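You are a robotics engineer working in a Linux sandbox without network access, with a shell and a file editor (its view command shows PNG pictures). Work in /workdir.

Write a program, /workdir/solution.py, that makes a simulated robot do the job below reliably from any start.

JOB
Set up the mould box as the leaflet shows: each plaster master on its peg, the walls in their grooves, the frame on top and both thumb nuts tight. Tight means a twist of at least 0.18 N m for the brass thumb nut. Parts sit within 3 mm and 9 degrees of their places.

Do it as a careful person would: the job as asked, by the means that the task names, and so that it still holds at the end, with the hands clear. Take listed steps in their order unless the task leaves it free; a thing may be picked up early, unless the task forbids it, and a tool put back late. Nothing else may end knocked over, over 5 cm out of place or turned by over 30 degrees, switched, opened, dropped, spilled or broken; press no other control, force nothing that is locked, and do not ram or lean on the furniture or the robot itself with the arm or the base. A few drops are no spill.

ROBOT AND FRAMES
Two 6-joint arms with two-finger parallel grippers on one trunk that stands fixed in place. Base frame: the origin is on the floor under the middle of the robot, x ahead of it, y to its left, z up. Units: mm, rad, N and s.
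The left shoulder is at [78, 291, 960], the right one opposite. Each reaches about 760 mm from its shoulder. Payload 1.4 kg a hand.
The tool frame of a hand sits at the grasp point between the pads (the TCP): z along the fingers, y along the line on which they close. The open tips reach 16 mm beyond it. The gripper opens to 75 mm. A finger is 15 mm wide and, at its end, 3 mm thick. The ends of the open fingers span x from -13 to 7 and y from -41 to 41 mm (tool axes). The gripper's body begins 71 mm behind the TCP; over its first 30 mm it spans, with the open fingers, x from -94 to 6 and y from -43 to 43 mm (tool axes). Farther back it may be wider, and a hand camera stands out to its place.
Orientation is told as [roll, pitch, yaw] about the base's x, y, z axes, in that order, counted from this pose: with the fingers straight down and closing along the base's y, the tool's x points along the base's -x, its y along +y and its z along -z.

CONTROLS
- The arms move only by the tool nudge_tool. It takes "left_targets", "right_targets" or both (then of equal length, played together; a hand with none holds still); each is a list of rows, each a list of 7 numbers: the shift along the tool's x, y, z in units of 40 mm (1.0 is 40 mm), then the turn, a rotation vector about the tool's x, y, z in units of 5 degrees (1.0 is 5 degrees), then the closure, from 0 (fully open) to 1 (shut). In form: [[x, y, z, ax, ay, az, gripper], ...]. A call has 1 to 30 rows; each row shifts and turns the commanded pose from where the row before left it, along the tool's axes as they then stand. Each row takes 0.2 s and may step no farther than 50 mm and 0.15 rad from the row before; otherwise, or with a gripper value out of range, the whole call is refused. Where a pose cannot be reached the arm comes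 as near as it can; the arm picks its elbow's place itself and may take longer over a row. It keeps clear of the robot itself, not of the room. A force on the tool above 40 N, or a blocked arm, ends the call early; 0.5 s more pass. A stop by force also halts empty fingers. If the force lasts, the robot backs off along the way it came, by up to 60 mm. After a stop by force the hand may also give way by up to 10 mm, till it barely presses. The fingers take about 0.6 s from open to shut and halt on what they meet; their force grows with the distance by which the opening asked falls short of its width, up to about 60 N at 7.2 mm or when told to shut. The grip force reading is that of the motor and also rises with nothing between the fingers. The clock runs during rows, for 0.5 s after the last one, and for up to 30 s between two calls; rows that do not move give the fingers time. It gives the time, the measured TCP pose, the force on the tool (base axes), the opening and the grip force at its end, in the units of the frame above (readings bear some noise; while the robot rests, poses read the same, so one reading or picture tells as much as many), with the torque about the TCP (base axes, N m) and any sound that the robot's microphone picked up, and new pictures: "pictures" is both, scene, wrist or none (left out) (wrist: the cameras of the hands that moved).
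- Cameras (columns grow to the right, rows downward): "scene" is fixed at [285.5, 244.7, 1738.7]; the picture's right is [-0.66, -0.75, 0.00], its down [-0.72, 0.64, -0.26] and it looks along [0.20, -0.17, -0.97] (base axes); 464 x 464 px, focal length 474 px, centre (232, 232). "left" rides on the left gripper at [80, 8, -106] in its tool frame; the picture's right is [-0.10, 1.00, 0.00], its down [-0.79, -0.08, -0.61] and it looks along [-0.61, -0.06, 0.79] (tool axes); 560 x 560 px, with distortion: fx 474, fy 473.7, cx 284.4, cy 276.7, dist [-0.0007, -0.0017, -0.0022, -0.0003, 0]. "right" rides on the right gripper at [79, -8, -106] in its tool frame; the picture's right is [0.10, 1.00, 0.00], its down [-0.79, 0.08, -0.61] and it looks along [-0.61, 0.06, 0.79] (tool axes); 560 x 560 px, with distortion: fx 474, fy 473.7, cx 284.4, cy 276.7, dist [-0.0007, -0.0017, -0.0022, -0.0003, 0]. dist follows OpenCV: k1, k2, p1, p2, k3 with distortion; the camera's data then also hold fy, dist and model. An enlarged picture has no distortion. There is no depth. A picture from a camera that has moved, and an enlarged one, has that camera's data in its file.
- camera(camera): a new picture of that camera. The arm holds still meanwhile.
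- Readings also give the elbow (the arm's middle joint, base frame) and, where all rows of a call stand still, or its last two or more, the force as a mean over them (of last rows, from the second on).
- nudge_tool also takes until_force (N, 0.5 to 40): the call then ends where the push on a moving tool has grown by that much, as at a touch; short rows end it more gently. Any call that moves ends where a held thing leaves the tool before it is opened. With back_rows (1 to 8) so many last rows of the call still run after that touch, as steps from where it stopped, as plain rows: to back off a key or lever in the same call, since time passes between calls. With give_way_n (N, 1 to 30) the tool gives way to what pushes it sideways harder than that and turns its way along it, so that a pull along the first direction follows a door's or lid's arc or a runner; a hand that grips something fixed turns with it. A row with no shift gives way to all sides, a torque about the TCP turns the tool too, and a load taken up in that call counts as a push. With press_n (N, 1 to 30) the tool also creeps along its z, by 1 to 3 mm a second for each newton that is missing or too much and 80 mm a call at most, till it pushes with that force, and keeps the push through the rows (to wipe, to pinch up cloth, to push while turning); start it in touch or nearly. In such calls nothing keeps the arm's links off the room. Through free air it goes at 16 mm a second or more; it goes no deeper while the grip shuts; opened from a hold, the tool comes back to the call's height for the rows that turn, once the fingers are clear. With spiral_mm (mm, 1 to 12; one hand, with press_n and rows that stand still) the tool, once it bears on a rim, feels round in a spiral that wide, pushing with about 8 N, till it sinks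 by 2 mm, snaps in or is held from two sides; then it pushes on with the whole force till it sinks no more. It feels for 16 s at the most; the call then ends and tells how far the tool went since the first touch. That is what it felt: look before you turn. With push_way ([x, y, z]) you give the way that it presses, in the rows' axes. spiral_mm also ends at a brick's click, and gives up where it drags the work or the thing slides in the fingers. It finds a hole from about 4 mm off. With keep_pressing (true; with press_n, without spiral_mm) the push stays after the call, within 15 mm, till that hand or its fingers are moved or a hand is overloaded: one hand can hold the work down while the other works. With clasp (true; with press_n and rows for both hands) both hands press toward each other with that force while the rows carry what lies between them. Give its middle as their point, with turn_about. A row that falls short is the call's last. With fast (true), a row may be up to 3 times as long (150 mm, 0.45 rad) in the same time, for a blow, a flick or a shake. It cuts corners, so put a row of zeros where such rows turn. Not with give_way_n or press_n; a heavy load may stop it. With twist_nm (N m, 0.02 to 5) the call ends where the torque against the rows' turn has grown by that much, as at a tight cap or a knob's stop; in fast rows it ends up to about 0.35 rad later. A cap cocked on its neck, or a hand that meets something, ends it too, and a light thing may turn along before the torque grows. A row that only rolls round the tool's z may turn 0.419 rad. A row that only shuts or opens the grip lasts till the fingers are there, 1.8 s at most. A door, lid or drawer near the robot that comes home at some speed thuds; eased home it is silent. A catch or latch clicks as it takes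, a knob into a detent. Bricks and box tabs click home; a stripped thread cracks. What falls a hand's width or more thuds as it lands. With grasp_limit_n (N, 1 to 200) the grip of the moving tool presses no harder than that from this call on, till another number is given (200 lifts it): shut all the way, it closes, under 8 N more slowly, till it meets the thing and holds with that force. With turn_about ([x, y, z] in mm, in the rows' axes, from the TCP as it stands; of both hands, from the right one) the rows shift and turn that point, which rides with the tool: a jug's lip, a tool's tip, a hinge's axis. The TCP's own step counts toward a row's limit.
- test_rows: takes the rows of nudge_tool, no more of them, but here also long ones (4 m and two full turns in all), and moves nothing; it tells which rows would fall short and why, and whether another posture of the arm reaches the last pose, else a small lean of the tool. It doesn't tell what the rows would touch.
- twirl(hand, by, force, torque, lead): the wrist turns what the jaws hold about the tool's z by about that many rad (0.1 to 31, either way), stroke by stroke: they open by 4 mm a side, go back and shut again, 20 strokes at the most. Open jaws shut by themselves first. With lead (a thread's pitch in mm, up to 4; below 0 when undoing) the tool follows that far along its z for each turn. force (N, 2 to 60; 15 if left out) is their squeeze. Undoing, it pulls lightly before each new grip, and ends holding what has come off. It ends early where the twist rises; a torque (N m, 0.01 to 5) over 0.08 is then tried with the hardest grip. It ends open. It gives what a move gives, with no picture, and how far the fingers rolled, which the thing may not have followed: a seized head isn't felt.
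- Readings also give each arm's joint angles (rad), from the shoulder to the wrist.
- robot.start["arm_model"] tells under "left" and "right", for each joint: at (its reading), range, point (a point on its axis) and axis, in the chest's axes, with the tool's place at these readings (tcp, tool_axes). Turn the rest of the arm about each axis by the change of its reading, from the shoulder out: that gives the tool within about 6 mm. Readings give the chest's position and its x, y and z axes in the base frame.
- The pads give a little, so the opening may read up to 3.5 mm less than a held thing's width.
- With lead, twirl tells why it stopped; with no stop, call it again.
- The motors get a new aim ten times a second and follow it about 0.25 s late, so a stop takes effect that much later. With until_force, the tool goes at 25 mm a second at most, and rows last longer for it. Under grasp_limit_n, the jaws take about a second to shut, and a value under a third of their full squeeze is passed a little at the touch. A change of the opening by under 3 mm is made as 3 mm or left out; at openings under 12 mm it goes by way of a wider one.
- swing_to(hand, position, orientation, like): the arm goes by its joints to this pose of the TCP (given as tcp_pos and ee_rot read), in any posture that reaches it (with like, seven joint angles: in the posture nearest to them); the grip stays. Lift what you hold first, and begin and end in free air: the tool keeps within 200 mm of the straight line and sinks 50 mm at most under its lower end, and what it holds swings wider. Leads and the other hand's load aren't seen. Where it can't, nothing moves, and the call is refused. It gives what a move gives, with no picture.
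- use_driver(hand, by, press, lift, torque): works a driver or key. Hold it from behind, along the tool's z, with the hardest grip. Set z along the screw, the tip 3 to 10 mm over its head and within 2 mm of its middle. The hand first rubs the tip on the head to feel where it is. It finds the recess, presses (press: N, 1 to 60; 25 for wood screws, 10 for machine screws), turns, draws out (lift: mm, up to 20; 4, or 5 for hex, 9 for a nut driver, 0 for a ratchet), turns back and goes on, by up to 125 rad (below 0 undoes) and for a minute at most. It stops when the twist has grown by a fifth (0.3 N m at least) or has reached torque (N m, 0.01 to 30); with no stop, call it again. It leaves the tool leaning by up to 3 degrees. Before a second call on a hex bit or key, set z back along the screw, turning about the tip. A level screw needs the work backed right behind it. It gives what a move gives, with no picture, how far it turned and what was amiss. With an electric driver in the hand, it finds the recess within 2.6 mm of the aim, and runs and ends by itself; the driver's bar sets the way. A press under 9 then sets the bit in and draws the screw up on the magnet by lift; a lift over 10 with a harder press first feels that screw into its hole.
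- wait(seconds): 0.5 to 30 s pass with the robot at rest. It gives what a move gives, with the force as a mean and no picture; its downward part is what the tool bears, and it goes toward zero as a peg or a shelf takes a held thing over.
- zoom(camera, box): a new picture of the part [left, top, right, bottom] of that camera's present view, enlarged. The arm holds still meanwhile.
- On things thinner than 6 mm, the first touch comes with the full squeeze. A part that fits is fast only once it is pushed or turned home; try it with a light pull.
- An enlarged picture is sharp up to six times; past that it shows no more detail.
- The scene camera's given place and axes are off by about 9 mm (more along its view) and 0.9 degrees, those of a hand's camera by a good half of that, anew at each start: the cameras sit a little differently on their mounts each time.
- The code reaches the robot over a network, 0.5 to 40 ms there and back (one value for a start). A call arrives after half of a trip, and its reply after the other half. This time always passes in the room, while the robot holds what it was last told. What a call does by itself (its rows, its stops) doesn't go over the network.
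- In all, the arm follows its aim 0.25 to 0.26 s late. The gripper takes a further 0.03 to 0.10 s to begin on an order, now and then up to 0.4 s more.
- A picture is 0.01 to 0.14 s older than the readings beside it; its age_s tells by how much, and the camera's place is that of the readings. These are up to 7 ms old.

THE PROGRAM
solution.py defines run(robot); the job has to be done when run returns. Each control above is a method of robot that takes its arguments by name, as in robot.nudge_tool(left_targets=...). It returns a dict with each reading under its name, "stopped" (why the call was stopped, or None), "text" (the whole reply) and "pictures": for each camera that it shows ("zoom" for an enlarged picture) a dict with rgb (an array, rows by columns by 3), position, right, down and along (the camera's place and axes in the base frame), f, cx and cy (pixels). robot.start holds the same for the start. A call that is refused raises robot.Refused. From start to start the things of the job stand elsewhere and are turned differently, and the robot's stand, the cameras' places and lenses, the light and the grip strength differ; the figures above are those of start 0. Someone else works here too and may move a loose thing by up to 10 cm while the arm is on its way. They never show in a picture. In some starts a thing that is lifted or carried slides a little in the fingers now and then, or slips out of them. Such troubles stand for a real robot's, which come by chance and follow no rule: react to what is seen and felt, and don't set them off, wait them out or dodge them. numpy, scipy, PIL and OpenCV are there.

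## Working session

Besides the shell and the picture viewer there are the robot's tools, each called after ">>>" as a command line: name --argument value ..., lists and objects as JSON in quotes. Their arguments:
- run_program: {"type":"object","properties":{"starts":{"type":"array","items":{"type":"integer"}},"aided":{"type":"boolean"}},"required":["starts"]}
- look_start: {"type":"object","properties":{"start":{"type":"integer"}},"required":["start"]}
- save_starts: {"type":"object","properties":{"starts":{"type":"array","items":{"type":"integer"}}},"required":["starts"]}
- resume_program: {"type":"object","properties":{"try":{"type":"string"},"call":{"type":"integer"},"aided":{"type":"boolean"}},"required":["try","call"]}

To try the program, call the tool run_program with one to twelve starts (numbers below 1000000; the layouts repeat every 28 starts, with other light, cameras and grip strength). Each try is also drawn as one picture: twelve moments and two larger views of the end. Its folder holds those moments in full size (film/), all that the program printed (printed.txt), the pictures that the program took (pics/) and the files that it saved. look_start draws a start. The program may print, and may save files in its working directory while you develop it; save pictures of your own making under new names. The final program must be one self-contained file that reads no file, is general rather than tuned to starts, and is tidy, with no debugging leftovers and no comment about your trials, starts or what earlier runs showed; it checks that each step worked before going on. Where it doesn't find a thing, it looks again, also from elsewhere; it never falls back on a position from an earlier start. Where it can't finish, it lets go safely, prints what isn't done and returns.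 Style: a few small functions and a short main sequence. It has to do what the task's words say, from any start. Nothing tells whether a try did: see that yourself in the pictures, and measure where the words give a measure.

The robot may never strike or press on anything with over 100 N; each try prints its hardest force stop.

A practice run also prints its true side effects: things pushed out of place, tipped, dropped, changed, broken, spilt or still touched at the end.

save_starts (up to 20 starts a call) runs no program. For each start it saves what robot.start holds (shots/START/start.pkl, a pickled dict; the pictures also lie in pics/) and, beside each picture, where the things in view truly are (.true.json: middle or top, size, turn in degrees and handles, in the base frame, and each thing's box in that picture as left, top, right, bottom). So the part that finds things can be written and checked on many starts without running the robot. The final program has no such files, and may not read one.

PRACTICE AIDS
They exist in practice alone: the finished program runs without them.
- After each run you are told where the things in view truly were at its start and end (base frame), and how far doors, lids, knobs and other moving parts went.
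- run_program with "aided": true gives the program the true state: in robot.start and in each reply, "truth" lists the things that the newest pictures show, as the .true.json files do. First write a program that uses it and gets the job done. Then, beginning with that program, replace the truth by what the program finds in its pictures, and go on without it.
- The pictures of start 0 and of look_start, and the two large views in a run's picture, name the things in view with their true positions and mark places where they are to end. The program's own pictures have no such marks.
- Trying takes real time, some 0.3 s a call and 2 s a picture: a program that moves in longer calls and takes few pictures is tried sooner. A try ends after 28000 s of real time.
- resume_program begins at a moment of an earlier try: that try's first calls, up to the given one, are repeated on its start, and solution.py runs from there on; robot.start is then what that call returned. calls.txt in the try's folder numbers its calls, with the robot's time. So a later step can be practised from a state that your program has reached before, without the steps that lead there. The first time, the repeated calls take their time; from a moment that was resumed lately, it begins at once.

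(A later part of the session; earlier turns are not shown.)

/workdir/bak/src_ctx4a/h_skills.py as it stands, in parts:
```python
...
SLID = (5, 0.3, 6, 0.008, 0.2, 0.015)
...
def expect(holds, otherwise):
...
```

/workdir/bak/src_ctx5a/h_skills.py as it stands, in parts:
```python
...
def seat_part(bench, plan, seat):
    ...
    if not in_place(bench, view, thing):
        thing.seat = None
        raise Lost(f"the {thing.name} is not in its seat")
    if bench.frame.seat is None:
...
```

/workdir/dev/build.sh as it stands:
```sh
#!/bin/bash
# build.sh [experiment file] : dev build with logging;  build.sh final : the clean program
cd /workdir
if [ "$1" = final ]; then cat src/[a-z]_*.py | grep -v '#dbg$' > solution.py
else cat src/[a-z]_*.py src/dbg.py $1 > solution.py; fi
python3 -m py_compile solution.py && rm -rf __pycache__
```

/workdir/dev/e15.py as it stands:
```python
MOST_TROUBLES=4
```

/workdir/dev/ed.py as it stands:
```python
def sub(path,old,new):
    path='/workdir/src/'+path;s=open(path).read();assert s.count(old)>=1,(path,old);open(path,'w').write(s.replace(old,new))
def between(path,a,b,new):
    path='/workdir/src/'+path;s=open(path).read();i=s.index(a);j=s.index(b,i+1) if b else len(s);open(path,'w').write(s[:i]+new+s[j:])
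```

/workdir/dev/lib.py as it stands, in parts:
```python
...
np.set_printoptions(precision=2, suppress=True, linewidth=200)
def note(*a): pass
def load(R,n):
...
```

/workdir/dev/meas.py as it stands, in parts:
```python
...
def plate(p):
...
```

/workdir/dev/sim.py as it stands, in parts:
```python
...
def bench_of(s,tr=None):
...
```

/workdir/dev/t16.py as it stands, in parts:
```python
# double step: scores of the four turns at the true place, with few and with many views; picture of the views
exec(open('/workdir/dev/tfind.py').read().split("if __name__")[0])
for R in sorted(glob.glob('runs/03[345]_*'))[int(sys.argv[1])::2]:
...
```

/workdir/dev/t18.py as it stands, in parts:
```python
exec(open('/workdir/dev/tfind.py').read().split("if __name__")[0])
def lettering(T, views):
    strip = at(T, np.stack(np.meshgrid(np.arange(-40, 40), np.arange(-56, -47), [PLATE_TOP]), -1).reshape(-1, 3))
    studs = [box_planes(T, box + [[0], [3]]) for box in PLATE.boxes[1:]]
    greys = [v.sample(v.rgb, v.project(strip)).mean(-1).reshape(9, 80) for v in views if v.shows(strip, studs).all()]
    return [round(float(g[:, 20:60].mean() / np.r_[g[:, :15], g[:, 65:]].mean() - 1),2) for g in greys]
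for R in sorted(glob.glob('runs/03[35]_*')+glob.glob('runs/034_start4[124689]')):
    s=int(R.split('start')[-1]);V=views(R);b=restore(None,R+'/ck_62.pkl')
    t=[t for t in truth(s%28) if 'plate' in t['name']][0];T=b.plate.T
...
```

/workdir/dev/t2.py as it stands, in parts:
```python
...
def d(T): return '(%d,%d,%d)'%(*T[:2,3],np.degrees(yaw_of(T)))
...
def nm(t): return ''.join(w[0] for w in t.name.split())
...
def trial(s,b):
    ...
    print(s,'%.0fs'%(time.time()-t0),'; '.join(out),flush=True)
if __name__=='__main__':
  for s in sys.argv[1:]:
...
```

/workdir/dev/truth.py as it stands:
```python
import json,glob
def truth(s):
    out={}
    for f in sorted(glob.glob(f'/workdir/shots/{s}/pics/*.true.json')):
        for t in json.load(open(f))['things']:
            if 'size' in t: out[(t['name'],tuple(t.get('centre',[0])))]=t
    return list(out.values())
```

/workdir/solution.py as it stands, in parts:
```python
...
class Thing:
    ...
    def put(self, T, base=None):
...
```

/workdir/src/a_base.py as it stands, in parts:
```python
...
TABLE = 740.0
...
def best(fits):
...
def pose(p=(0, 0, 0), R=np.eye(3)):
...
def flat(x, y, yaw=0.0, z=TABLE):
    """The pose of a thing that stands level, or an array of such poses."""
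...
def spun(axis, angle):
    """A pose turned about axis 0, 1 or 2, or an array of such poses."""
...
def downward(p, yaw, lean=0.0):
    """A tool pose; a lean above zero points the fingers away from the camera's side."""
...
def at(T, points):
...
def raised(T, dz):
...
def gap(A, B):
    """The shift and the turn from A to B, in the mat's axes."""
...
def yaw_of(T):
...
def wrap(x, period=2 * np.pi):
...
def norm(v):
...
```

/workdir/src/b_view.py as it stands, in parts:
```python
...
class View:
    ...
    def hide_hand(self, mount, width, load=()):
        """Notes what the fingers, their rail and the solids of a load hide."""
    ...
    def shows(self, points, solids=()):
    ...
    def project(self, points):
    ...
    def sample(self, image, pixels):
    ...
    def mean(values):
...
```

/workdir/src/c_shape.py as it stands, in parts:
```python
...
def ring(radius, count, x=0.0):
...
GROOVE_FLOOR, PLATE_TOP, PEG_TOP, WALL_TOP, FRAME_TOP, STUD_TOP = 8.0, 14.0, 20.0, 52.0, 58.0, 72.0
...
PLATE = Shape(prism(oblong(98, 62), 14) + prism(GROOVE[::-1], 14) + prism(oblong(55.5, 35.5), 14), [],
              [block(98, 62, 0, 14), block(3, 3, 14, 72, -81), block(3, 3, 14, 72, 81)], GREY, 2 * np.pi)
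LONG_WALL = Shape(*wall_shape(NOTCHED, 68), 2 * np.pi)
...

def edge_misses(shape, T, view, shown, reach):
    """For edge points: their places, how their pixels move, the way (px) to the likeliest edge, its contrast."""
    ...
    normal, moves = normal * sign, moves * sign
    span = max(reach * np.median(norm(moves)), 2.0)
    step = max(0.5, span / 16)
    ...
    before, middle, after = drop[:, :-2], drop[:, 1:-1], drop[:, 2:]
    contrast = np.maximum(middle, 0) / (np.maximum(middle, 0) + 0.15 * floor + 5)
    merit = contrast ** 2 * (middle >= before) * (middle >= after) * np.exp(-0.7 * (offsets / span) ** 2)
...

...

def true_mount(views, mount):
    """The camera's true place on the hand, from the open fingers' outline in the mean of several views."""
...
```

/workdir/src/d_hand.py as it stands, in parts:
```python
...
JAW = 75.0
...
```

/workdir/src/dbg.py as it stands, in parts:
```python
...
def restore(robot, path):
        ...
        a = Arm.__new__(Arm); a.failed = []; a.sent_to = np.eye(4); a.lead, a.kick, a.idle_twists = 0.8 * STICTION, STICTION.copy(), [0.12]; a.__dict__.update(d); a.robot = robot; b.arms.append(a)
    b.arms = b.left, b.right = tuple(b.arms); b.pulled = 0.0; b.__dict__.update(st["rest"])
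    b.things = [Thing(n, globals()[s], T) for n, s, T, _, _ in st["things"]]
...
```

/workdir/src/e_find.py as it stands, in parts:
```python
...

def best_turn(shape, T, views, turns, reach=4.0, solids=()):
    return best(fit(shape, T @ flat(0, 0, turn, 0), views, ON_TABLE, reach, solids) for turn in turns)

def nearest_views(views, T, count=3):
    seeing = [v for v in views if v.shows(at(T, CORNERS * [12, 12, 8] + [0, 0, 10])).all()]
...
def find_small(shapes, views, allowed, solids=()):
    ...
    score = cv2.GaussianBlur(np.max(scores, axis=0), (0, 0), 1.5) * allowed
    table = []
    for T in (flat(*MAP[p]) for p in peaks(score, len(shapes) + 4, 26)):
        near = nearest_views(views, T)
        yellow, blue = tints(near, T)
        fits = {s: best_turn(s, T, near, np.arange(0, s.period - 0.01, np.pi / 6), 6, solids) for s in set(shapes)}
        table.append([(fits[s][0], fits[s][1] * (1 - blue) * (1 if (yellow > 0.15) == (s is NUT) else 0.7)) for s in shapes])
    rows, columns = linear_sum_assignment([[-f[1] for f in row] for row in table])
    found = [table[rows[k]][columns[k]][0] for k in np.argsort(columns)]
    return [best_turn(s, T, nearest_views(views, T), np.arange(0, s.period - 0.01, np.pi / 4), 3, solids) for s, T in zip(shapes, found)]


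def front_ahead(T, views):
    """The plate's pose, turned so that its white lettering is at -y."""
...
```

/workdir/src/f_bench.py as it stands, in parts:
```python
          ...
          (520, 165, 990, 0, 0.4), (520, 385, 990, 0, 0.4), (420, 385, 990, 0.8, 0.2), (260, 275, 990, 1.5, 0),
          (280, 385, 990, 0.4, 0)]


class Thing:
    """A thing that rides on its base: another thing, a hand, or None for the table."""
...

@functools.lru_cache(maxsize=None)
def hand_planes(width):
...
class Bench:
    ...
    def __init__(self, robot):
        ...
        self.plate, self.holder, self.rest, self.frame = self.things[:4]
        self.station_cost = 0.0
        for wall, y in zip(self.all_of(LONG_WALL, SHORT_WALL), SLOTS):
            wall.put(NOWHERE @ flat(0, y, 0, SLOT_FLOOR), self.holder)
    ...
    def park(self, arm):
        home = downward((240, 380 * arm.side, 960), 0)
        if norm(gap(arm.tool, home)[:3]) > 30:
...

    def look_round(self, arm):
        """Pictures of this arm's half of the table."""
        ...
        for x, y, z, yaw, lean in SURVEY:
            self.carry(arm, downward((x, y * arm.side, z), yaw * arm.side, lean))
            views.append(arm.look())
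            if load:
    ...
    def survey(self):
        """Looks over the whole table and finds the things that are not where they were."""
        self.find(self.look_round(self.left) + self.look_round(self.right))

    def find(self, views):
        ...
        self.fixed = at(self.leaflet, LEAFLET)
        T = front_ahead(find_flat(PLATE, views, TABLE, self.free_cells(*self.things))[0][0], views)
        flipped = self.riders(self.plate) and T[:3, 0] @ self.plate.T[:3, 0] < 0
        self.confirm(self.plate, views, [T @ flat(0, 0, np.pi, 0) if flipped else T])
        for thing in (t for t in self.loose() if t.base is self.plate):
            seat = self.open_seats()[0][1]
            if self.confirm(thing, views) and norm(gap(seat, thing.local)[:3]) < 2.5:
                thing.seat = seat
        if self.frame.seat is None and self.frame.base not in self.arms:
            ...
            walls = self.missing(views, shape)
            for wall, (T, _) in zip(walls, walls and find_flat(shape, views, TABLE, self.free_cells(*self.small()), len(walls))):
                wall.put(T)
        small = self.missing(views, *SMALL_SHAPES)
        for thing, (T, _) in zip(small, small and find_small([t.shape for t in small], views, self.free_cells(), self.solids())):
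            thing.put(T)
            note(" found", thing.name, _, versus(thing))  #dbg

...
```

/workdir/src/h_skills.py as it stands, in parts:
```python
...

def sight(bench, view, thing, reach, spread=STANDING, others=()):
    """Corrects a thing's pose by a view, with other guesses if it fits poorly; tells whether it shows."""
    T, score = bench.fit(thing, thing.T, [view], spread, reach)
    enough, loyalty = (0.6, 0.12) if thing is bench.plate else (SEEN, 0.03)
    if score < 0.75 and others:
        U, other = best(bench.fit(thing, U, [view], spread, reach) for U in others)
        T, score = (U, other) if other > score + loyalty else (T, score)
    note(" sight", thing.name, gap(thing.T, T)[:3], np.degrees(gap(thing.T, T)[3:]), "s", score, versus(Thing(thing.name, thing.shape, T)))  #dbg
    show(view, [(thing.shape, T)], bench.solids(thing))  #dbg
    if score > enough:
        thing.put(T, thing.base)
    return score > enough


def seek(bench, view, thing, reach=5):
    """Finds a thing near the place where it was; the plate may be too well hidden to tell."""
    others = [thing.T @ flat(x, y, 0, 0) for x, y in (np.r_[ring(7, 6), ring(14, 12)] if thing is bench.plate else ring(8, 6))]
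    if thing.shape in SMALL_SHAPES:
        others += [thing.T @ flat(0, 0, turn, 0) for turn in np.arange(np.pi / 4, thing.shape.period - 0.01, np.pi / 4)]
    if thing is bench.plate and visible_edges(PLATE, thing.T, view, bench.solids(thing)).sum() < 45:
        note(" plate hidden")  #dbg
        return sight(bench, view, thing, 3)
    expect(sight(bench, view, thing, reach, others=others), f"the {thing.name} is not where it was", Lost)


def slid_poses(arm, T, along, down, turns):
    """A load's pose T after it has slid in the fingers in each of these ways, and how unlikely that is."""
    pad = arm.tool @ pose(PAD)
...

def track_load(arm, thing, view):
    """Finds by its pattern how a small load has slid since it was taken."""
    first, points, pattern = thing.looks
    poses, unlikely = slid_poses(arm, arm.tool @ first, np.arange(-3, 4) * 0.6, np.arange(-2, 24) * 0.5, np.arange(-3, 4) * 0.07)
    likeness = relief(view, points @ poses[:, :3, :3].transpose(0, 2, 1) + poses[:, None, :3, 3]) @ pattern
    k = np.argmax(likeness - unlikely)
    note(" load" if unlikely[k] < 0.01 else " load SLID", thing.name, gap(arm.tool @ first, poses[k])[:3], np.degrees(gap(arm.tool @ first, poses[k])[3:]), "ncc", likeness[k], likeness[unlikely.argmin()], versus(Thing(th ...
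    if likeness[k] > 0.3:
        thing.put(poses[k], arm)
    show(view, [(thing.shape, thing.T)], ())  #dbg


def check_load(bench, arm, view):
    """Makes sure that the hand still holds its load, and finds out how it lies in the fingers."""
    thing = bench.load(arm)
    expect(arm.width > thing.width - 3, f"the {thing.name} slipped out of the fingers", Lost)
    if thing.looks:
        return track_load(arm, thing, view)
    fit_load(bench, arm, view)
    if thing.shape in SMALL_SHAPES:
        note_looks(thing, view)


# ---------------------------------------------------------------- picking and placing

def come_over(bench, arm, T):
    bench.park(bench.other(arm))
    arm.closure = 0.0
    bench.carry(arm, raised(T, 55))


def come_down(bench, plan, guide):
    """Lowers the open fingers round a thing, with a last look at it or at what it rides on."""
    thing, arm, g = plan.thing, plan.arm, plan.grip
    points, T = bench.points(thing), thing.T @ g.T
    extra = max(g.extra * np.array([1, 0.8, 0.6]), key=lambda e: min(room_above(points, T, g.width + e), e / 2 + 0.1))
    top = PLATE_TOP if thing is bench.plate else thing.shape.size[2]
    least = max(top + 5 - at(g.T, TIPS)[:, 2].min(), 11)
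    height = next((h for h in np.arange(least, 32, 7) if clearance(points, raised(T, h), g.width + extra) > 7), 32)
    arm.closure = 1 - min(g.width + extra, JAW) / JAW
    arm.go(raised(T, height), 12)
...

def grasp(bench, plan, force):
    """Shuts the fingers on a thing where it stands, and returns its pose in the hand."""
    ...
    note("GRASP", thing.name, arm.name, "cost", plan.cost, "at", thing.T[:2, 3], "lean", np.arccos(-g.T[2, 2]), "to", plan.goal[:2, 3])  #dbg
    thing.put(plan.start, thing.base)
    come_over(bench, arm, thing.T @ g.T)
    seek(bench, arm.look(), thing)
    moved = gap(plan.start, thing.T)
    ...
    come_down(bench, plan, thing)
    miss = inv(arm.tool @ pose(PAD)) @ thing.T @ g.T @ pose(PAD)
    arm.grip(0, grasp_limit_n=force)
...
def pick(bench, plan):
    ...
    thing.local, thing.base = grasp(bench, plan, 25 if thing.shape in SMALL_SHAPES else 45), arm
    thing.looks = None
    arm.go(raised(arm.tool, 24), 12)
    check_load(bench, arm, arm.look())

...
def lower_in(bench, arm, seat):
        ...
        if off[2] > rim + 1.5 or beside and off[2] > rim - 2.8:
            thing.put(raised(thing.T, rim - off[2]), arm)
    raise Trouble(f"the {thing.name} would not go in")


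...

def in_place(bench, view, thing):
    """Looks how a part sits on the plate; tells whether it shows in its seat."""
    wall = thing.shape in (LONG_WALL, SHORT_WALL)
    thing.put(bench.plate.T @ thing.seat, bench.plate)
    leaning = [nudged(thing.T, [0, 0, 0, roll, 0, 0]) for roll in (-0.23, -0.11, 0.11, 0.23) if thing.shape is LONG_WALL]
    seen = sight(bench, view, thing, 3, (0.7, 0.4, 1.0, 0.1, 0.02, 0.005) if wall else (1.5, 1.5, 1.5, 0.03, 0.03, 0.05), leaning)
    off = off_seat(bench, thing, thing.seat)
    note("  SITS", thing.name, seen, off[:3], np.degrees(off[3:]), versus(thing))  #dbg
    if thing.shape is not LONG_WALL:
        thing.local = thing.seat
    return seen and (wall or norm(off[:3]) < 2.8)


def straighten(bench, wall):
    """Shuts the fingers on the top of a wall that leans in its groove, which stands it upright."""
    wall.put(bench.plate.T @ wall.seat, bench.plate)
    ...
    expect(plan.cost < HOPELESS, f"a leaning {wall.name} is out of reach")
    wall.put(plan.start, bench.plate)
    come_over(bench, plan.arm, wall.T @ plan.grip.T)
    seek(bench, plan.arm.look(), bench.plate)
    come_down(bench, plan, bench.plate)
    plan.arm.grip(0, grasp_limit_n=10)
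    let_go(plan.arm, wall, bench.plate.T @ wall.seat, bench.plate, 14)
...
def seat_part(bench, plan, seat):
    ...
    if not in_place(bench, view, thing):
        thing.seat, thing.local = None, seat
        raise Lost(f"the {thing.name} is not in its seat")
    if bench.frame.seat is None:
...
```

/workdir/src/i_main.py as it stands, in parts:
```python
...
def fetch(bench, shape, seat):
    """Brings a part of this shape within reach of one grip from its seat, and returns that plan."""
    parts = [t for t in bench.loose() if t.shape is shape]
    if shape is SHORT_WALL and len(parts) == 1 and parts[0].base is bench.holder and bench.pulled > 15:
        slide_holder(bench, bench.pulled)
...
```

```bash
cd /workdir && sed -i 's/home = downward((240, 380 \* arm.side, 960), 0)/home = downward((270, 380 * arm.side, 960), 0)/' src/f_bench.py && cat > /tmp/t1.py <<'EOF'
exec(open('/workdir/dev/sim.py').read())
for R,ck in (('035_start53',62),('035_start52',317)):
    b=restore(None,f'/workdir/runs/{R}/ck_{ck}.pkl')
    print(R,b.mat.ravel(),[a.error[6:9] for a in b.arms])
    for t in b.things: print(' ',t.name,t.T[:3,3],round(np.degrees(yaw_of(t.T))),t.seat is not None)
    for t in b.small():
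        print(t.name,[(w.arm.name[0],round(w.cost,1),round(float(np.arccos(-w.grip.T[2,2])),2)) for w in sorted(ways(b,t,t.T,FETCHING_GRIPS),key=lambda w:w.cost)[:4]])
EOF
python3 /tmp/t1.py; cat dev/t15.py | head -40
```

```text
035_start53 [ 300. -352.  756.  626.] [array([ 0.47, 15.15,  1.16]), array([-6.68, 14.25,  0.35])]
  plate [502.33 189.04 740.  ] 103 False
  holder [493.43 450.58 740.  ] -115 False
  rest [547.14 -92.15 740.  ] 87 False
  frame [547.14 -92.15 754.  ] 87 False
  long wall [550.04 423.3  745.  ] -115 False
  long wall [512.5  441.64 745.  ] -115 False
  short wall [474.52 459.59 745.  ] -116 False
  short wall [436.57 477.68 745.  ] -116 False
  wall block [450.38 325.65 740.  ] -14 False
  double step [743.48 -16.42 740.  ] 93 False
  column [637.04 141.38 740.  ] -1 False
  floor square [684.82 185.55 740.  ] 44 False
  thumb nut [441.93 -70.22 740.  ] -1 False
  thumb nut [ 436.87 -147.1   740.  ] 3 False
wall block [('l', np.float64(0.6), 0.25), ('l', np.float64(1.0), 0.45), ('l', np.float64(1.1), 0.0), ('l', np.float64(1.1), 0.25)]
double step [('r', 34.1, 0.95), ('r', 34.1, 0.95), ('r', 35.2, 0.95), ('r', 35.2, 0.95)]
column [('l', np.float64(1.6), 0.62), ('l', np.float64(1.6), 0.72), ('l', np.float64(2.6), 0.62), ('l', np.float64(2.6), 0.72)]
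floor square [('l', np.float64(4.9), 0.72), ('l', np.float64(5.2), 0.72), ('l', np.float64(5.5), 0.72), ('l', np.float64(6.3), 0.72)]
thumb nut [('r', np.float64(0.1), 0.0), ('r', np.float64(0.6), 0.25), ('r', np.float64(0.7), 0.25), ('r', np.float64(1.0), 0.45)]
thumb nut [('r', np.float64(0.1), 0.0), ('r', np.float64(0.6), 0.25), ('r', np.float64(0.6), 0.25), ('r', np.float64(1.0), 0.45)]
035_start52 [ 150. -352.  738.  632.] [array([-4.62, 16.62, -1.91]), array([-28.08,  16.97,  -1.92])]
  plate [337.55 131.97 740.  ] -33 False
  holder [421.09 433.   740.  ] -83 False
  rest [443.8 -86.6 740. ] 94 False
  frame [443.8 -86.6 754. ] 94 False
  long wall [483.4  440.78 745.  ] -83 False
  long wall [441.73 435.57 745.  ] -83 False
  short wall [400.23 430.36 745.  ] -83 False
  short wall [358.52 425.13 745.  ] -83 False
  wall block [324.78 160.29 754.  ] -33 True
  double step [369.22 129.54 754.  ] -33 True
  column [347.55 103.04 754.  ] -33 True
  floor square [157.04  88.77 740.  ] -12 False
  thumb nut [299.17   2.15 740.  ] 9 False
  thumb nut [232.82  50.19 740.  ] -10 False
floor square [('r', 21.3, 0.62), ('r', 24.9, 0.45), ('l', 26.1, 0.62), ('r', 32.6, 0.87)]
thumb nut [('r', np.float64(0.1), 0.0), ('l', np.float64(0.1), 0.0), ('r', np.float64(0.6), 0.25), ('l', np.float64(0.6), 0.25)]
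thumb nut [('r', np.float64(0.2), 0.0), ('r', np.float64(0.7), 0.25), ('l', np.float64(0.7), 0.0), ('l', np.float64(0.7), 0.25)]
exec(open('/workdir/dev/lib.py').read())
import re
out=pickle.load(open('runs/036_start52/reach.pkl','rb'))
D=[(s,T,q,'every row' in t) for s,T,q,t in out if 'other arm' not in t and ('every row' in t or re.search(r'4 \(',t))]
print(max(abs(forward(q,s)-T).max() for s,T,q,o in D))
X=np.array([T[0]@HAND_POINTS for s,T,q,o in D]);ok=np.array([d[3] for d in D]);z=np.array([d[1][2,3] for d in D])
for N in (NEAREST,[242,178,200],[242,185,215],[240,172,205],[244,185,225],[242,190,190]):
    m=(X-N).min(1);print(N,'false ok',((m>0)&~ok).sum(),np.sort(m[~ok])[-5:],'false no',((m<0)&ok&(z<830)).sum(), 'of',(ok&(z<830)).sum())
m=(X-NEAREST).min(1)
for k in np.nonzero((m>0)&~ok)[0]: print(D[k][0],D[k][1][:3,3],X[k],D[k][2])
q=np.random.rand(6);t0=time.time()
for _ in range(1000): forward(q,1)
print(time.time()-t0)
```

```bash
cd /workdir && grep -h TROUBLE runs/03[345]*/log.txt | cut -d' ' -f2- | sort | uniq -c | sort -rn; ls runs/035_start52 | grep -v -E '^(v|o|ck)' ; head -c 1500 runs/035_start52/printed.txt; cat > /tmp/t1.py <<'EOF'
exec(open('/workdir/dev/sim.py').read())
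b=restore(None,f'/workdir/runs/035_start52/ck_317.pkl');t=b.things[11]
for a in b.arms:
  for yaw in np.arange(4)*np.pi/2:
    for lean in (-.7,-.62,-.45,-.25,0,.25,.45,.62,.8):
        T=t.T@grip((0,0,3),yaw,25,lean).T;q,sp=a.joints(T);s=a.slack(T)
        if s>-40: print(a.name,round(yaw,1),lean,round(s),(forward(q,a.side)[0]@HAND_POINTS-NEAREST).round(),(200*np.minimum(q-LOWEST,HIGHEST-q)).round(),round(a.slack(raised(T,50))))
EOF
python3 /tmp/t1.py
```

```text
     40 TROUBLE the short wall is out of reach
     15 TROUBLE the plate is not where it was
      4 TROUBLE the wall block is out of reach
      4 TROUBLE the holder can't be moved
      3 TROUBLE the thumb nut is not where it was
      3 TROUBLE the short wall is not in its seat
      3 TROUBLE the right hand fell short
      3 TROUBLE the floor square is not where it was
      3 TROUBLE the double step has moved
      3 TROUBLE a part is out of reach
      2 TROUBLE there is no room to stand the frame
      2 TROUBLE the wall block would not go in
      2 TROUBLE the short wall would not go in
      2 TROUBLE the short wall is not where it was
      2 TROUBLE the fingers missed the plate
      1 TROUBLE the wall block is not where it was
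      1 TROUBLE the right hand lost its load or met something
      1 TROUBLE the left hand lost its load or met something
      1 TROUBLE the frame would not go in
      1 TROUBLE the fingers missed the double step
      1 TROUBLE the double step would not go in
      1 TROUBLE the double step is not where it was
calls.txt
film
film.png
log.txt
moves.pkl
pics
printed.txt
solution.py
Trying again: the floor square is not where it was.
Trying again: the right hand fell short.
Trying again: the right hand fell short.
Trying again: the right hand fell short.
Not done: the frame is not in its place; the long wall is not in its place; the long wall is not in its place; the short wall is not in its place; the short wall is not in its place; the floor square is not in its place; the thumb nut is not in its place; the thumb nut is not in its place; a thumb nut is not tight; a thumb nut is not tight.
left 0.0 -0.7 23 [11. 15. 91.] [418. 209. 244.  96. 179. 315.] 23
left 0.0 -0.62 3 [ 8.  2. 82.] [415. 223. 229. 112. 185. 307.] 3
right 0.0 -0.7 52 [ 26.  39. 110.] [400. 179. 252.  83. 125. 209.] 52
right 0.0 -0.62 44 [ 22.  24. 101.] [396. 191. 265.  96. 137. 199.] 44
right 0.0 -0.45 -12 [12. -6. 80.] [387. 213. 282. 120. 165. 180.] -12
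```

```bash
cd /workdir && cat > dev/t19.py <<'EOF'
# Monte-Carlo of the planner: t19.py first last
exec(open('/workdir/dev/t2.py').read().split("if __name__")[0])
E=[[a.error for a in restore(None,f).arms] for f in sorted(glob.glob('/workdir/runs/03[345]_*/ck_62.pkl'))]
def case(seed):
    r=np.random.default_rng(seed);b=bench_of(seed%28)
    for a,e in zip(b.arms,E[r.integers(len(E))]): a.error=e.copy()
    S=flat(450,150,0,0)@flat(*r.normal(0,8,2),r.normal(0,.02),0)@flat(-450,-150,0,0)
    for t in b.things:
        if t.base is None: t.put(S@t.T)
    for t in b.small(): t.put(t.T@flat(0,0,r.uniform(0,7),0))
    tag=''
    if seed>=28:
        t=b.small()[r.integers(6)]
        for _ in range(100):
            a=r.uniform(0,7);T=flat(*(r.uniform(40,100)*np.array([np.cos(a),np.sin(a)])),0,0)@t.T
            if T[0,3]>150 and norm(b.points(t)[:,:2]-T[:2,3]).min()>35 and not any(room_beside(u.shape,u.T,T[None,:3,3])<20 for u in b.things if u is not t) and T[0,3]<690: t.put(T);tag=nm(t)+d(T);break
    return b,tag
if __name__=='__main__':
  for s in (range(int(sys.argv[1]),int(sys.argv[2])) if len(sys.argv)==3 else map(int,sys.argv[1].split(','))):
    b,tag=case(s);trial('%d %s'%(s,tag),b)
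EOF
OMP_NUM_THREADS=1 nohup python3 dev/t19.py 0 70 > /tmp/mc1.txt 2>&1 &
cat dev/t16.py; sed -n 1,200p dev/o.py
```

```text
# double step: scores of the four turns at the true place, with few and with many views; picture of the views
exec(open('/workdir/dev/tfind.py').read().split("if __name__")[0])
for R in sorted(glob.glob('runs/03[345]_*'))[int(sys.argv[1])::2]:
    s=int(R.split('start')[-1]);V=views(R);b=restore(None,R+'/ck_62.pkl')
    t=[t for t in truth(s%28) if 'double' in t['name']][0];th=b.all_of(DOUBLE_STEP)[0];sol=b.solids(th)
    T=flat(*(np.array(t['centre'][:2])+[-12.3,15.3]),np.radians(t['yaw']));o=[]
    for n in (3,9):
        near=nearest_views(V,T,n);o.append('%d: '%len(near)+' '.join('%.2f'%fit(DOUBLE_STEP,T@flat(0,0,k*np.pi/2,0),near,ON_TABLE,4,sol)[1] for k in range(4)))
    print(R[-11:],*o,flush=True)
# o.py run cols size n[:k[:which]] ... : views with the fitted edges; k = enlargement round fit number which
exec(open('/workdir/dev/lib.py').read())
R=glob.glob('/workdir/runs/'+sys.argv[1])[0];S=int(sys.argv[3]);ims=[]
for a in sys.argv[4:]:
    n,k,w=(a.split(':')+['1','-1'][len(a.split(':'))-1:])[:3];n,k,w=int(n),float(k),int(w);v=load(R,n)
    it=[x for f in sorted(glob.glob(f'{R}/o{n:03d}_*.pkl'),key=lambda f:int(f.split('_')[-1][:-4])) for x in pickle.load(open(f,'rb'))]
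    P=[v.project(at(T,globals()[s].edges[m[:len(globals()[s].edges)] if len(m)==len(globals()[s].edges) else slice(None),0])) for s,T,m in it]
    b=int(560/k);c=np.median(P[w],0) if P and len(P[w]) else np.array([280,200]);o=(c-b/2).astype(int).clip(0,560-b)
    im=cv2.resize(v.rgb[o[1]:o[1]+b,o[0]:o[0]+b,::-1],(S,S),interpolation=cv2.INTER_CUBIC if S>b else cv2.INTER_AREA)
    for j,p in enumerate(P):
        for q in (p-o+.5)*S/b-.5: cv2.circle(im,tuple((q*16).round().astype(int).tolist()),12,[(0,0,255),(0,255,0),(255,0,255),(0,255,255)][j%4],-1,cv2.LINE_AA,4)
    cv2.putText(im,str(n),(4,16),0,.55,(0,255,255),1);ims.append(im)
tile(ims,int(sys.argv[2]))
```

```bash
cd /workdir && cat > /tmp/e1.py <<'EOF'
exec(open('/workdir/dev/ed.py').read())
between('e_find.py','def front_ahead',None,'''def lettering(T, views):
    """How much brighter the middle of the plate's rim at -y is than its ends; white letters mark the front."""
    strip = at(T, np.stack(np.meshgrid(np.arange(-40, 40), np.arange(-56, -47), [PLATE_TOP]), -1).reshape(-1, 3))
    studs = [box_planes(T, box + [[0], [3]]) for box in PLATE.boxes[1:]]
    greys = [v.sample(v.rgb, v.project(strip)).mean(-1).reshape(9, 80) for v in views if v.shows(strip, studs).all()]
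    return np.mean([g[:, 20:60].mean() / np.r_[g[:, :15], g[:, 65:]].mean() - 1 for g in greys] or [0.06])
''')
sub('f_bench.py','''        T = front_ahead(find_flat(PLATE, views, TABLE, self.free_cells(*self.things))[0][0], views)
        flipped = self.riders(self.plate) and T[:3, 0] @ self.plate.T[:3, 0] < 0
        self.confirm(self.plate, views, [T @ flat(0, 0, np.pi, 0) if flipped else T])
''','''        either_way = find_flat(PLATE, views, TABLE, self.free_cells(*self.things))[0][0] @ flat(0, 0, np.array([0, np.pi]), 0)
        known = bool(self.riders(self.plate))
        self.confirm(self.plate, views, [max(either_way, key=lambda T: T[:3, 0] @ self.plate.T[:3, 0] if known else lettering(T, views))])
''')
between('c_shape.py','def edge_misses','    span = max(reach','''def edge_pixels(shape, T, view, shown):
    """For edge points: their places, their pixels, the edge's direction and outward side there, and how it moves."""
    P, along, out = at(T, shape.edges[shown, 0]), *(shape.edges[shown, k] @ T[:3, :3].T for k in (1, 2))
    u = view.project(P)
    tangent = view.project(P + along) - u
    tangent /= norm(tangent)[:, None] + 1e-9
    normal = tangent[:, ::-1] * [1, -1]
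    moves = np.stack([((view.project(P + e * 0.1) - u) * normal).sum(1) * 10 for e in np.eye(3)], 1)
    sign = np.where((moves * out).sum(1) < 0, -1, 1)[:, None]
    return P, u, tangent, normal * sign, moves * sign


def contrast_of(drop, floor):
    """From 0 to 1, how clear a drop in colour is where the picture has a given brightness."""
    return np.maximum(drop, 0) / (np.maximum(drop, 0) + 0.15 * floor + 5)


def edge_misses(shape, T, view, shown, reach):
    """For edge points: their places, how their pixels move, the way (px) to the likeliest edge, its contrast."""
    P, u, tangent, normal, moves = edge_pixels(shape, T, view, shown)
''')
sub('c_shape.py','contrast = np.maximum(middle, 0) / (np.maximum(middle, 0) + 0.15 * floor + 5)','contrast = contrast_of(middle, floor)')
sub('c_shape.py','''def true_mount(''','''def scan(shape, T, views, reach, solids=()):
    """The pose within a reach and an eighth of a turn of T at which a small thing's outline stands out most."""
    steps = np.arange(-reach, reach + 1, 2.0)
    shifts, found = np.stack(np.meshgrid(steps, steps, [0]), -1).reshape(-1, 1, 3), []
    for U in T @ flat(0, 0, np.arange(-3, 4) * np.pi / 12 if shape.period > 1 else np.zeros(1), 0):
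        contrasts = [np.zeros((len(shifts), 1))]
        for view, shown in ((view, visible_edges(shape, U, view, solids)) for view in views):
            if shown.sum() > 3:
                P, _, _, normal, moves = edge_pixels(shape, U, view, shown)
                u, across = view.project(P + shifts), normal * np.maximum(1.3 * norm(moves), 1.5)[:, None]
                inside, outside = (view.sample(view.smooth, u + s * across) for s in (-1, 1))
                contrasts.append(contrast_of(((inside - outside) @ shape.colours.T).max(2), np.minimum(inside, outside).mean(2)))
        score = np.hstack(contrasts).mean(1)
        found.append((pose(shifts[score.argmax(), 0]) @ U, score.max()))
    return best(found)[0]


def true_mount(''')
between('e_find.py','def best_turn','def nearest_views','''def locate(shape, T, views, reach, solids):
    """Fits a small thing that stands within a reach of T, at any turn."""
    views, quarters = nearest_views(views, T), T @ flat(0, 0, np.arange(0, shape.period - 0.01, np.pi / 2), 0)
    return best(fit(shape, scan(shape, U, views, reach, solids), views, ON_TABLE, 2.5, solids) for U in quarters)


''')
between('e_find.py','    table = []','def lettering','''    table = []
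    for T in (flat(*MAP[p]) for p in peaks(score, len(shapes) + 4, 26)):
        yellow, blue = tints(nearest_views(views, T), T)
        fits = {s: locate(s, T, views, 12, solids) for s in set(shapes)}
        table.append([(fits[s][0], fits[s][1] * (1 - blue) * (1 if (yellow > 0.15) == (s is NUT) else 0.7)) for s in shapes])
    rows, columns = linear_sum_assignment([[-f[1] for f in row] for row in table])
    return [locate(shapes[k], table[rows[j]][k][0], views, 4, solids) for k, j in enumerate(np.argsort(columns))]


''')
EOF
python3 /tmp/e1.py; cat /tmp/mc1.txt; OMP_NUM_THREADS=1 timeout 550 python3 dev/tfind.py runs/035_start5{3,2,1} runs/033_start29
```

```text
0  33s tn>l; DRAG p l(340,100,-25); N 4.1 4.0
1  33s DRAG p l(420,120,73); fs>r; f:R12 LEAN0.3; N 4.1 4.1Traceback (most recent call last):
  File "/workdir/dev/tfind.py", line 22, in <module>
    s=int(R.split('start')[-1]);V=views(R);t0=time.time();TR=truth(s%28);b=blank();b.find(V);t1=time.time()
                                                                                   ~~~~~~^^^
  File "<string>", line 1100, in find
NameError: name 'versus' is not defined
```

```bash
cd /workdir && sed -i 's/^def note(\*a): pass/def note(*a): pass\ndef versus(*a): return ""/' dev/lib.py && OMP_NUM_THREADS=1 timeout 550 python3 dev/tfind.py runs/035_start5{3,2,1} runs/033_start29; cat /tmp/mc1.txt
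```

```text
53 93 64 90 66 66 71 71 83 78 86 87 80 87  26s
52 92 66 94 84 75 71 78 92 81 90 85 96 96  18s
51 94 79 94 66 86 87 77 87 79 87 84 86 96  18s
29 91 82 97 65 84 93 90 90 76 91 84 94 95  20s
0  33s tn>l; DRAG p l(340,100,-25); N 4.1 4.0
1  33s DRAG p l(420,120,73); fs>r; f:R12 LEAN0.3; N 4.1 4.1
2  66s fs>l; c>l; tn>l; DRAG p l(400,120,-94); wb>l l0.87; DRAG h l87; ds>l l0.87 c18; DRAG h l87; f:R12 LEAN0.3; N 4.1 4.1
3  20s ds>l; fs>l; tn>r; N 4.1 4.1
4  30s tn>l; DRAG p l(340,100,-38); N 4.2 4.0
5  21s DRAG p l(320,60,127); wb>l; N 4.1 4.1
```

```bash
cd /workdir && ls -d runs/*/ | while read d; do [ -f $d/ck_62.pkl ] && echo $d; done | sed 's#/$##' | awk -F'start' '!s[$2]++' > /tmp/surveys.txt; wc -l /tmp/surveys.txt; OMP_NUM_THREADS=1 nohup python3 dev/tfind.py $(cat /tmp/surveys.txt) > /tmp/find1.txt 2>&1 &
cd /workdir; grep -h -B1 -A0 "lost its load\|slipped out" runs/03[2345]*/log.txt | cut -c1-200 | head -20; for d in runs/03[345]*; do n=$(grep -c "load SLID\| SLID" $d/log.txt); [ $n -gt 0 ] && echo $d $n; done
```

```text
31 /tmp/surveys.txt
116 STOP
117 TROUBLE the right hand lost its load or met something
--
674 STOP
675 TROUBLE the left hand lost its load or met something
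runs/033_start28 3
runs/033_start30 3
runs/033_start32 3
runs/033_start33 5
runs/033_start35 1
runs/033_start36 1
runs/033_start39 1
runs/034_start41 1
runs/034_start43 9
runs/034_start45 3
runs/034_start47 15
runs/034_start48 1
runs/034_start50 2
runs/034_start51 4
runs/035_start40 14
runs/035_start43 8
runs/035_start47 1
runs/035_start51 1
```

```bash
cd /workdir && cat > dev/t20.py <<'EOF'
# double step after seating: scores of its four turns in the views that follow
exec(open('/workdir/dev/lib.py').read())
import re
for R in sorted(glob.glob('runs/03[345]_*')):
    L=open(R+'/log.txt').read().split('\n');k=[i for i,l in enumerate(L) if 'SITS double' in l]
    if not k: continue
    n=[int(l.split()[2]) for l in L[:k[-1]] if ' VIEW' in l][-1];ck=[l for l in L[k[-1]:] if 'CHECKPOINT' in l][0].split()[0]
    b=restore(None,f'{R}/ck_{ck}.pkl');th=b.all_of(DOUBLE_STEP)[0];v=load(R,n);v.hide_hand(v.d['mount'],v.width)
    print(R[-11:],n,' '.join('%.2f'%b.fit(th,th.T@flat(0,0,k*np.pi/2,0),[v],(1.5,1.5,1.5,.03,.03,.05),3)[1] for k in range(4)),L[k[-1]].split('T[')[-1],flush=True)
EOF
python3 dev/t20.py
```

```text
033_start28 41 0.81 0.68 0.60 0.57 0.4,-1.0,-0.2 y1 t0]
033_start29 46 0.61 0.59 0.80 0.69 -0.5,0.7,-0.0 y-179 t0]
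033_start30 64 0.77 0.68 0.58 0.57 0.4,-0.7,-0.3 y0 t0]
033_start31 33 0.67 0.59 0.57 0.60 -1.0,0.9,-0.3 y-0 t0]
033_start32 41 0.77 0.66 0.62 0.62 -1.2,0.1,-0.2 y-0 t0]
033_start33 101 0.72 0.61 0.59 0.53 -0.4,0.4,-0.1 y-0 t0]
033_start35 41 0.84 0.67 0.60 0.56 0.1,0.0,-0.4 y1 t0]
033_start36 90 0.64 0.53 0.47 0.54 0.9,-0.3,-0.1 y0 t0]
033_start37 46 0.67 0.51 0.43 0.56 0.7,-0.8,-0.4 y0 t0]
033_start38 48 0.84 0.55 0.47 0.63 -1.1,-0.3,-0.5 y-0 t0]
033_start39 52 0.69 0.60 0.54 0.52 -0.0,0.7,-0.5 y0 t0]
034_start40 54 0.78 0.67 0.58 0.52 0.6,-0.3,-0.4 y-0 t0]
034_start41 36 0.67 0.52 0.50 0.53 0.6,1.0,-0.2 y-0 t0]
034_start42 46 0.72 0.63 0.57 0.53 0.9,-0.7,-0.3 y-0 t0]
034_start43 51 0.76 0.63 0.58 0.60 0.1,0.2,-0.4 y0 t0]
034_start44 65 0.79 0.67 0.59 0.57 -0.1,-1.0,-0.2 y-0 t0]
034_start45 41 0.86 0.62 0.65 0.74 -1.4,-0.7,-0.3 y0 t0]
034_start46 46 0.63 0.55 0.53 0.57 -0.5,-2.4,-0.2 y0 t0]
034_start47 56 0.63 0.54 0.47 0.53 0.2,-0.6,-0.1 y1 t0]
034_start48 80 0.75 0.65 0.59 0.58 -1.0,-1.0,-0.2 y1 t0]
034_start49 46 0.73 0.56 0.45 0.57 -2.5,0.9,-0.3 y-1 t0]
034_start50 51 0.62 0.52 0.48 0.53 1.0,1.6,-0.0 y-1 t0]
034_start51 51 0.69 0.56 0.47 0.58 -0.2,-1.9,-0.1 y1 t0]
035_start43 54 0.75 0.64 0.58 0.60 0.4,0.7,-0.3 y-0 t0]
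035_start45 41 0.83 0.64 0.66 0.73 -1.2,-1.6,-0.3 y-0 t0]
035_start47 77 0.59 0.51 0.45 0.50 -0.4,-0.5,-0.1 y1 t0]
035_start51 51 0.74 0.63 0.61 0.62 0.9,-0.3,-0.4 y0 t0]
035_start52 51 0.79 0.66 0.60 0.56 -1.9,0.8,-0.2 y1 t0]
035_start54 41 0.66 0.53 0.49 0.58 -1.6,0.3,-0.2 y-0 t0]
035_start56 37 0.81 0.73 0.66 0.63 0.6,-0.5,-0.2 y-0 t0]
```

```bash
cd /workdir && cat > /tmp/e1.py <<'EOF'
exec(open('/workdir/dev/ed.py').read())
F='h_skills.py'
between(F,'def sight(','def slid_poses','''def sight(bench, view, thing, reach, spread=STANDING, others=()):
    """Corrects a thing's pose by a view, with other guesses if it fits poorly; tells whether it shows."""
    T, score = bench.fit(thing, thing.T, [view], spread, reach)
    enough, loyalty = (0.6, 0.12) if thing is bench.plate else (SEEN, 0.03)
    if score < 0.75 and len(others):
        U, other = best(bench.fit(thing, U, [view], spread, reach) for U in others)
        T, score = (U, other) if other > score + loyalty else (T, score)
    note(" sight", thing.name, gap(thing.T, T)[:3], np.degrees(gap(thing.T, T)[3:]), "s", score, versus(Thing(thing.name, thing.shape, T)))  #dbg
    show(view, [(thing.shape, T)], bench.solids(thing))  #dbg
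    if score > enough:
        thing.put(T, thing.base)
    return score > enough


def seek(bench, view, thing, reach=5):
    """Finds a thing near the place where it was; the plate may be too well hidden to tell."""
    if thing is bench.plate and visible_edges(PLATE, thing.T, view, bench.solids(thing)).sum() < 45:
        note(" plate hidden")  #dbg
        return sight(bench, view, thing, 3)
    if thing.shape in SMALL_SHAPES:
        others = [scan(thing.shape, thing.T, [view], 12, bench.solids(thing))]
    else:
        others = thing.T @ flat(*(np.r_[ring(7, 6), ring(14, 12)] if thing is bench.plate else ring(8, 6)).T, 0, 0)
    expect(sight(bench, view, thing, reach, others=others), f"the {thing.name} is not where it was", Lost)


''')
between(F,'def track_load','def grasp(','''def track_load(arm, thing, view):
    """Finds by its pattern how a small load has slid since that was noted; tells whether the pattern shows."""
    first, points, pattern = thing.looks
    poses, unlikely = slid_poses(arm, arm.tool @ first, np.arange(-3, 4) * 0.6, np.arange(-2, 40) * 0.5, np.arange(-3, 4) * 0.07)
    likeness = relief(view, points @ poses[:, :3, :3].transpose(0, 2, 1) + poses[:, None, :3, 3]) @ pattern
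    k = np.argmax(likeness - unlikely)
    note(" load" if unlikely[k] < 0.01 else " load SLID", thing.name, gap(arm.tool @ first, poses[k])[:3], np.degrees(gap(arm.tool @ first, poses[k])[3:]), "ncc", likeness[k], likeness[unlikely.argmin()], versus(Thing(thing.name, thing.shape, poses[k])))  #dbg
    if likeness[k] > 0.3:
        thing.put(poses[k], arm)
    show(view, [(thing.shape, thing.T)], ())  #dbg
    return likeness[k] > 0.3


def check_load(bench, arm, view):
    """Makes sure that the hand still holds its load, and finds out how it lies in the fingers."""
    thing = bench.load(arm)
    expect(arm.width > thing.width - 3, f"the {thing.name} slipped out of the fingers", Lost)
    if not (thing.looks and track_load(arm, thing, view)):
        fit_load(bench, arm, view)
        if thing.shape in SMALL_SHAPES:
            note_looks(thing, view)


# ---------------------------------------------------------------- picking and placing

def come_over(bench, arm, T):
    bench.park(bench.other(arm))
    arm.closure = 0.0
    bench.carry(arm, raised(T, 55))


def aim_anew(bench, plan, guide, reach):
    """Looks at a thing or at what it rides on, and returns the tool pose for its grip."""
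    seek(bench, plan.arm.look(), guide, reach)
    moved = gap(plan.start, plan.thing.T)
    expect(norm(moved[:3]) < 8 and (plan.thing.shape.period < 1 or abs(moved[5]) < 0.15), f"the {plan.thing.name} has moved")
    return plan.thing.T @ plan.grip.T


def come_round(bench, plan, guide):
    """Lowers the open fingers round a thing."""
    thing, arm, g = plan.thing, plan.arm, plan.grip
    thing.put(plan.start, thing.base)
    come_over(bench, arm, thing.T @ g.T)
    points, T = bench.points(thing), aim_anew(bench, plan, guide, 5)
    extra = max(g.extra * np.array([1, 0.8, 0.6]), key=lambda e: min(room_above(points, T, g.width + e), e / 2 + 0.1))
    top = PLATE_TOP if thing is bench.plate else thing.shape.size[2]
    least = max(top + 5 - at(g.T, TIPS)[:, 2].min(), 11)
    height = next((h for h in np.arange(least, 32, 7) if clearance(points, raised(T, h), g.width + extra) > 7), 32)
    arm.closure = 1 - min(g.width + extra, JAW) / JAW
    arm.go(raised(T, height), 12)
    arm.settle(raised(T, height), PAD, (1.5, 4.0, 0.03), 3)
    T = aim_anew(bench, plan, guide, 3)
    arm.settle(raised(T, height - 2), PAD, (min(extra / 7, 1.8), 4.0, 0.025), 4)
    arm.go(raised(T, 1), 5)
    if thing is bench.plate and gap(T, arm.tool)[2] > 2.5:
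        arm.stir(raised(T, -2), 0.03)
    arm.settle(T, PAD, (1.8, 1.3, 0.03), 3)


''')
between(F,'    thing.put(plan.start, thing.base)\n    come_over(bench, arm, thing.T @ g.T)\n    seek(bench, arm.look(), thing)','    miss = inv(arm.tool','''    come_round(bench, plan, thing)
''')
sub(F,'''    thing.looks = None
    arm.go(raised(arm.tool, 24), 12)
''','''    if thing.shape in SMALL_SHAPES:
        view = arm.look()
        sight(bench, view, thing, 2.5, IN_HAND)
        note_looks(thing, view)
    arm.go(raised(arm.tool, 24), 12)
''')
sub(F,'''    wall.put(plan.start, bench.plate)
    come_over(bench, plan.arm, wall.T @ plan.grip.T)
    seek(bench, plan.arm.look(), bench.plate)
    come_down(bench, plan, bench.plate)
''','''    come_round(bench, plan, bench.plate)
''')
sub(F,'''            thing.put(raised(thing.T, rim - off[2]), arm)
''','''            thing.put(raised(thing.T, rim - off[2]), arm)
            thing.looks = None
''')
between(F,'def in_place','def straighten','''def in_place(bench, view, thing):
    """Looks how a part sits on the plate; tells whether it shows in its seat."""
    wall = thing.shape in (LONG_WALL, SHORT_WALL)
    thing.put(bench.plate.T @ thing.seat, bench.plate)
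    spread = (0.7, 0.4, 1.0, 0.1, 0.02, 0.005) if wall else (1.5, 1.5, 1.5, 0.03, 0.03, 0.05)
    seen = sight(bench, view, thing, 3, spread, thing.T @ AMISS.get(thing.shape, NO_POSES))
    off = off_seat(bench, thing, thing.seat)  #dbg
    note("  SITS", thing.name, seen, off[:3], np.degrees(off[3:]), versus(thing))  #dbg
    sits = seen and (wall or near_seat(thing, thing.seat))
    if sits and thing.shape is not LONG_WALL:
        thing.local = thing.seat
    return sits


''')
sub(F,'''        thing.seat, thing.local = None, seat
''','''        thing.seat = None
''')
sub('f_bench.py','''class Thing:''','''NO_POSES = np.zeros((0, 4, 4))
AMISS = {LONG_WALL: spun(0, np.array([-0.23, -0.11, 0.11, 0.23])), DOUBLE_STEP: spun(2, np.arange(1, 4) * np.pi / 2)}


class Thing:''')
sub('f_bench.py','''(280, 385, 990, 0.4, 0)]


NO_POSES''','''(280, 385, 990, 0.4, 0)]
NO_POSES''')
sub('f_bench.py','''@functools.lru_cache''','''def near_seat(thing, seat):
    """Whether a thing that rides on the plate is in a seat."""
    off = gap(seat, thing.local)
    return norm(off[:3]) < 2.8 and (thing.shape.period < 1 or abs(wrap(off[5], thing.shape.period)) < 0.15)


@functools.lru_cache''')
sub('f_bench.py','''            if self.confirm(thing, views) and norm(gap(seat, thing.local)[:3]) < 2.5:
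                thing.seat = seat''','''            thing.local = seat
            if self.confirm(thing, views, thing.T @ AMISS.get(thing.shape, NO_POSES)) and near_seat(thing, seat):
                thing.seat = thing.local = seat''')
sub('f_bench.py','''        for thing, (T, _) in zip(small, small and find_small([t.shape for t in small], views, self.free_cells(), self.solids())):
            thing.put(T)
            note(" found", thing.name, _, versus(thing))  #dbg''','''        for thing, (T, score) in zip(small, small and find_small([t.shape for t in small], views, self.free_cells(), self.solids())):
            thing.put(T if score > SEEN else NOWHERE)
            note(" found", thing.name, score, versus(thing))  #dbg''')
sub('f_bench.py','''            for wall, (T, _) in zip(walls, walls and find_flat(shape, views, TABLE, self.free_cells(*self.small()), len(walls))):
                wall.put(T)''','''            for wall, (T, score) in zip(walls, walls and find_flat(shape, views, TABLE, self.free_cells(*self.small()), len(walls))):
                wall.put(T if score > SEEN else NOWHERE)''')
sub('f_bench.py','''            self.carry(arm, downward((x, y * arm.side, z), yaw * arm.side, lean))
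''','''            self.carry(arm, downward((x, y * arm.side, z), (yaw + aside) * arm.side, lean))
''')
sub('f_bench.py','''    def look_round(self, arm):''','''    def look_round(self, arm, aside):''')
sub('f_bench.py','''        """Looks over the whole table and finds the things that are not where they were."""
        self.find(self.look_round(self.left) + self.look_round(self.right))''','''        """Looks over the whole table, each time a little differently, and finds the things that are not where they were."""
        aside, self.surveys = 0.25 * np.sin(2.4 * self.surveys), self.surveys + 1
        self.find(self.look_round(self.left, aside) + self.look_round(self.right, aside))''')
sub('f_bench.py','''        self.station_cost = 0.0
''','''        self.station_cost, self.surveys = 0.0, 0
''')
sub('dbg.py','b.pulled = 0.0;','b.pulled = 0.0; b.surveys = 1;')
sub('i_main.py','''    parts = [t for t in bench.loose() if t.shape is shape]
''','''    parts = [t for t in bench.loose() if t.shape is shape and t.T[0, 3] > 0]
    expect(parts, "a part can't be found", Lost)
''')
EOF
python3 /tmp/e1.py; cat /tmp/find1.txt; tail -n +7 /tmp/mc1.txt
```

```text
Traceback (most recent call last):
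  File "/workdir/dev/tfind.py", line 22, in <module>
    s=int(R.split('start')[-1]);V=views(R);t0=time.time();TR=truth(s%28);b=blank();b.find(V);t1=time.time()
                                  ~~~~~^^^
  File "/workdir/dev/tfind.py", line 14, in views
    V=[load(R,n) for n in ([*range(2,11),*range(12,21)] if not new else range(2,20))]
       ~~~~^^^^^
  File "<string>", line 7, in load
FileNotFoundError: [Errno 2] No such file or directory: 'runs/019_start26/v008.pkl'
6  52s c>r; tn>l; DRAG p l(400,40,-117); ds>l; DRAG h l139; wb>l l0.91 c14; DRAG h l139; f:R13 LEAN0.6; N 4.1 4.1
7  33s tn>l; DRAG p l(400,120,-114); fs>r; DRAG h l156; DRAG h l148; f:R12 LEAN0.3; N 4.1 4.1
8  43s tn>l; c>l; fs>l; DRAG p l(400,140,124); lw:L8; tn>r; N 4.0 4.2
```

```bash
cd /workdir && grep -E "runs/03[345]" /tmp/surveys.txt > /tmp/s2.txt; wc -l /tmp/s2.txt; OMP_NUM_THREADS=1 nohup python3 dev/tfind.py $(cat /tmp/s2.txt) > /tmp/find1.txt 2>&1 &
cd /workdir && dev/build.sh dev/e15.py && sleep 120; cat /tmp/find1.txt; tail -n +10 /tmp/mc1.txt
```

```text
29 /tmp/s2.txt
28 96 84 91 82 86 90 73 91 83 87 90 85 92  18s
29 91 82 97 65 84 93 90 90 76 91 84 94 95  24s
30 92 64 90 74 67 73 55 90 86 89 80 95 86  22s
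31 94 57 95 86 55 64 91 93 84 93 73 96 96  16s
32 91 66 97 61 73 72 74 93 77 92 83 91 83  25s
9  45s fs>l; DRAG p l(340,20,-57); wb>l; DRAG h l89; DRAG h l89; N 4.1 4.1
10  24s DRAG p l(340,140,163); fs>l; N 4.1 3.9
11  29s tn>l; DRAG p l(400,160,-96); DRAG h l53; TROUBLE a part is out of reach
12  39s DRAG p l(400,100,54); wb>r; c>r; fs>r; DRAG h l126; DRAG h l120; f:R13 LEAN0.3; tn>r; N 4.1 4.1
```

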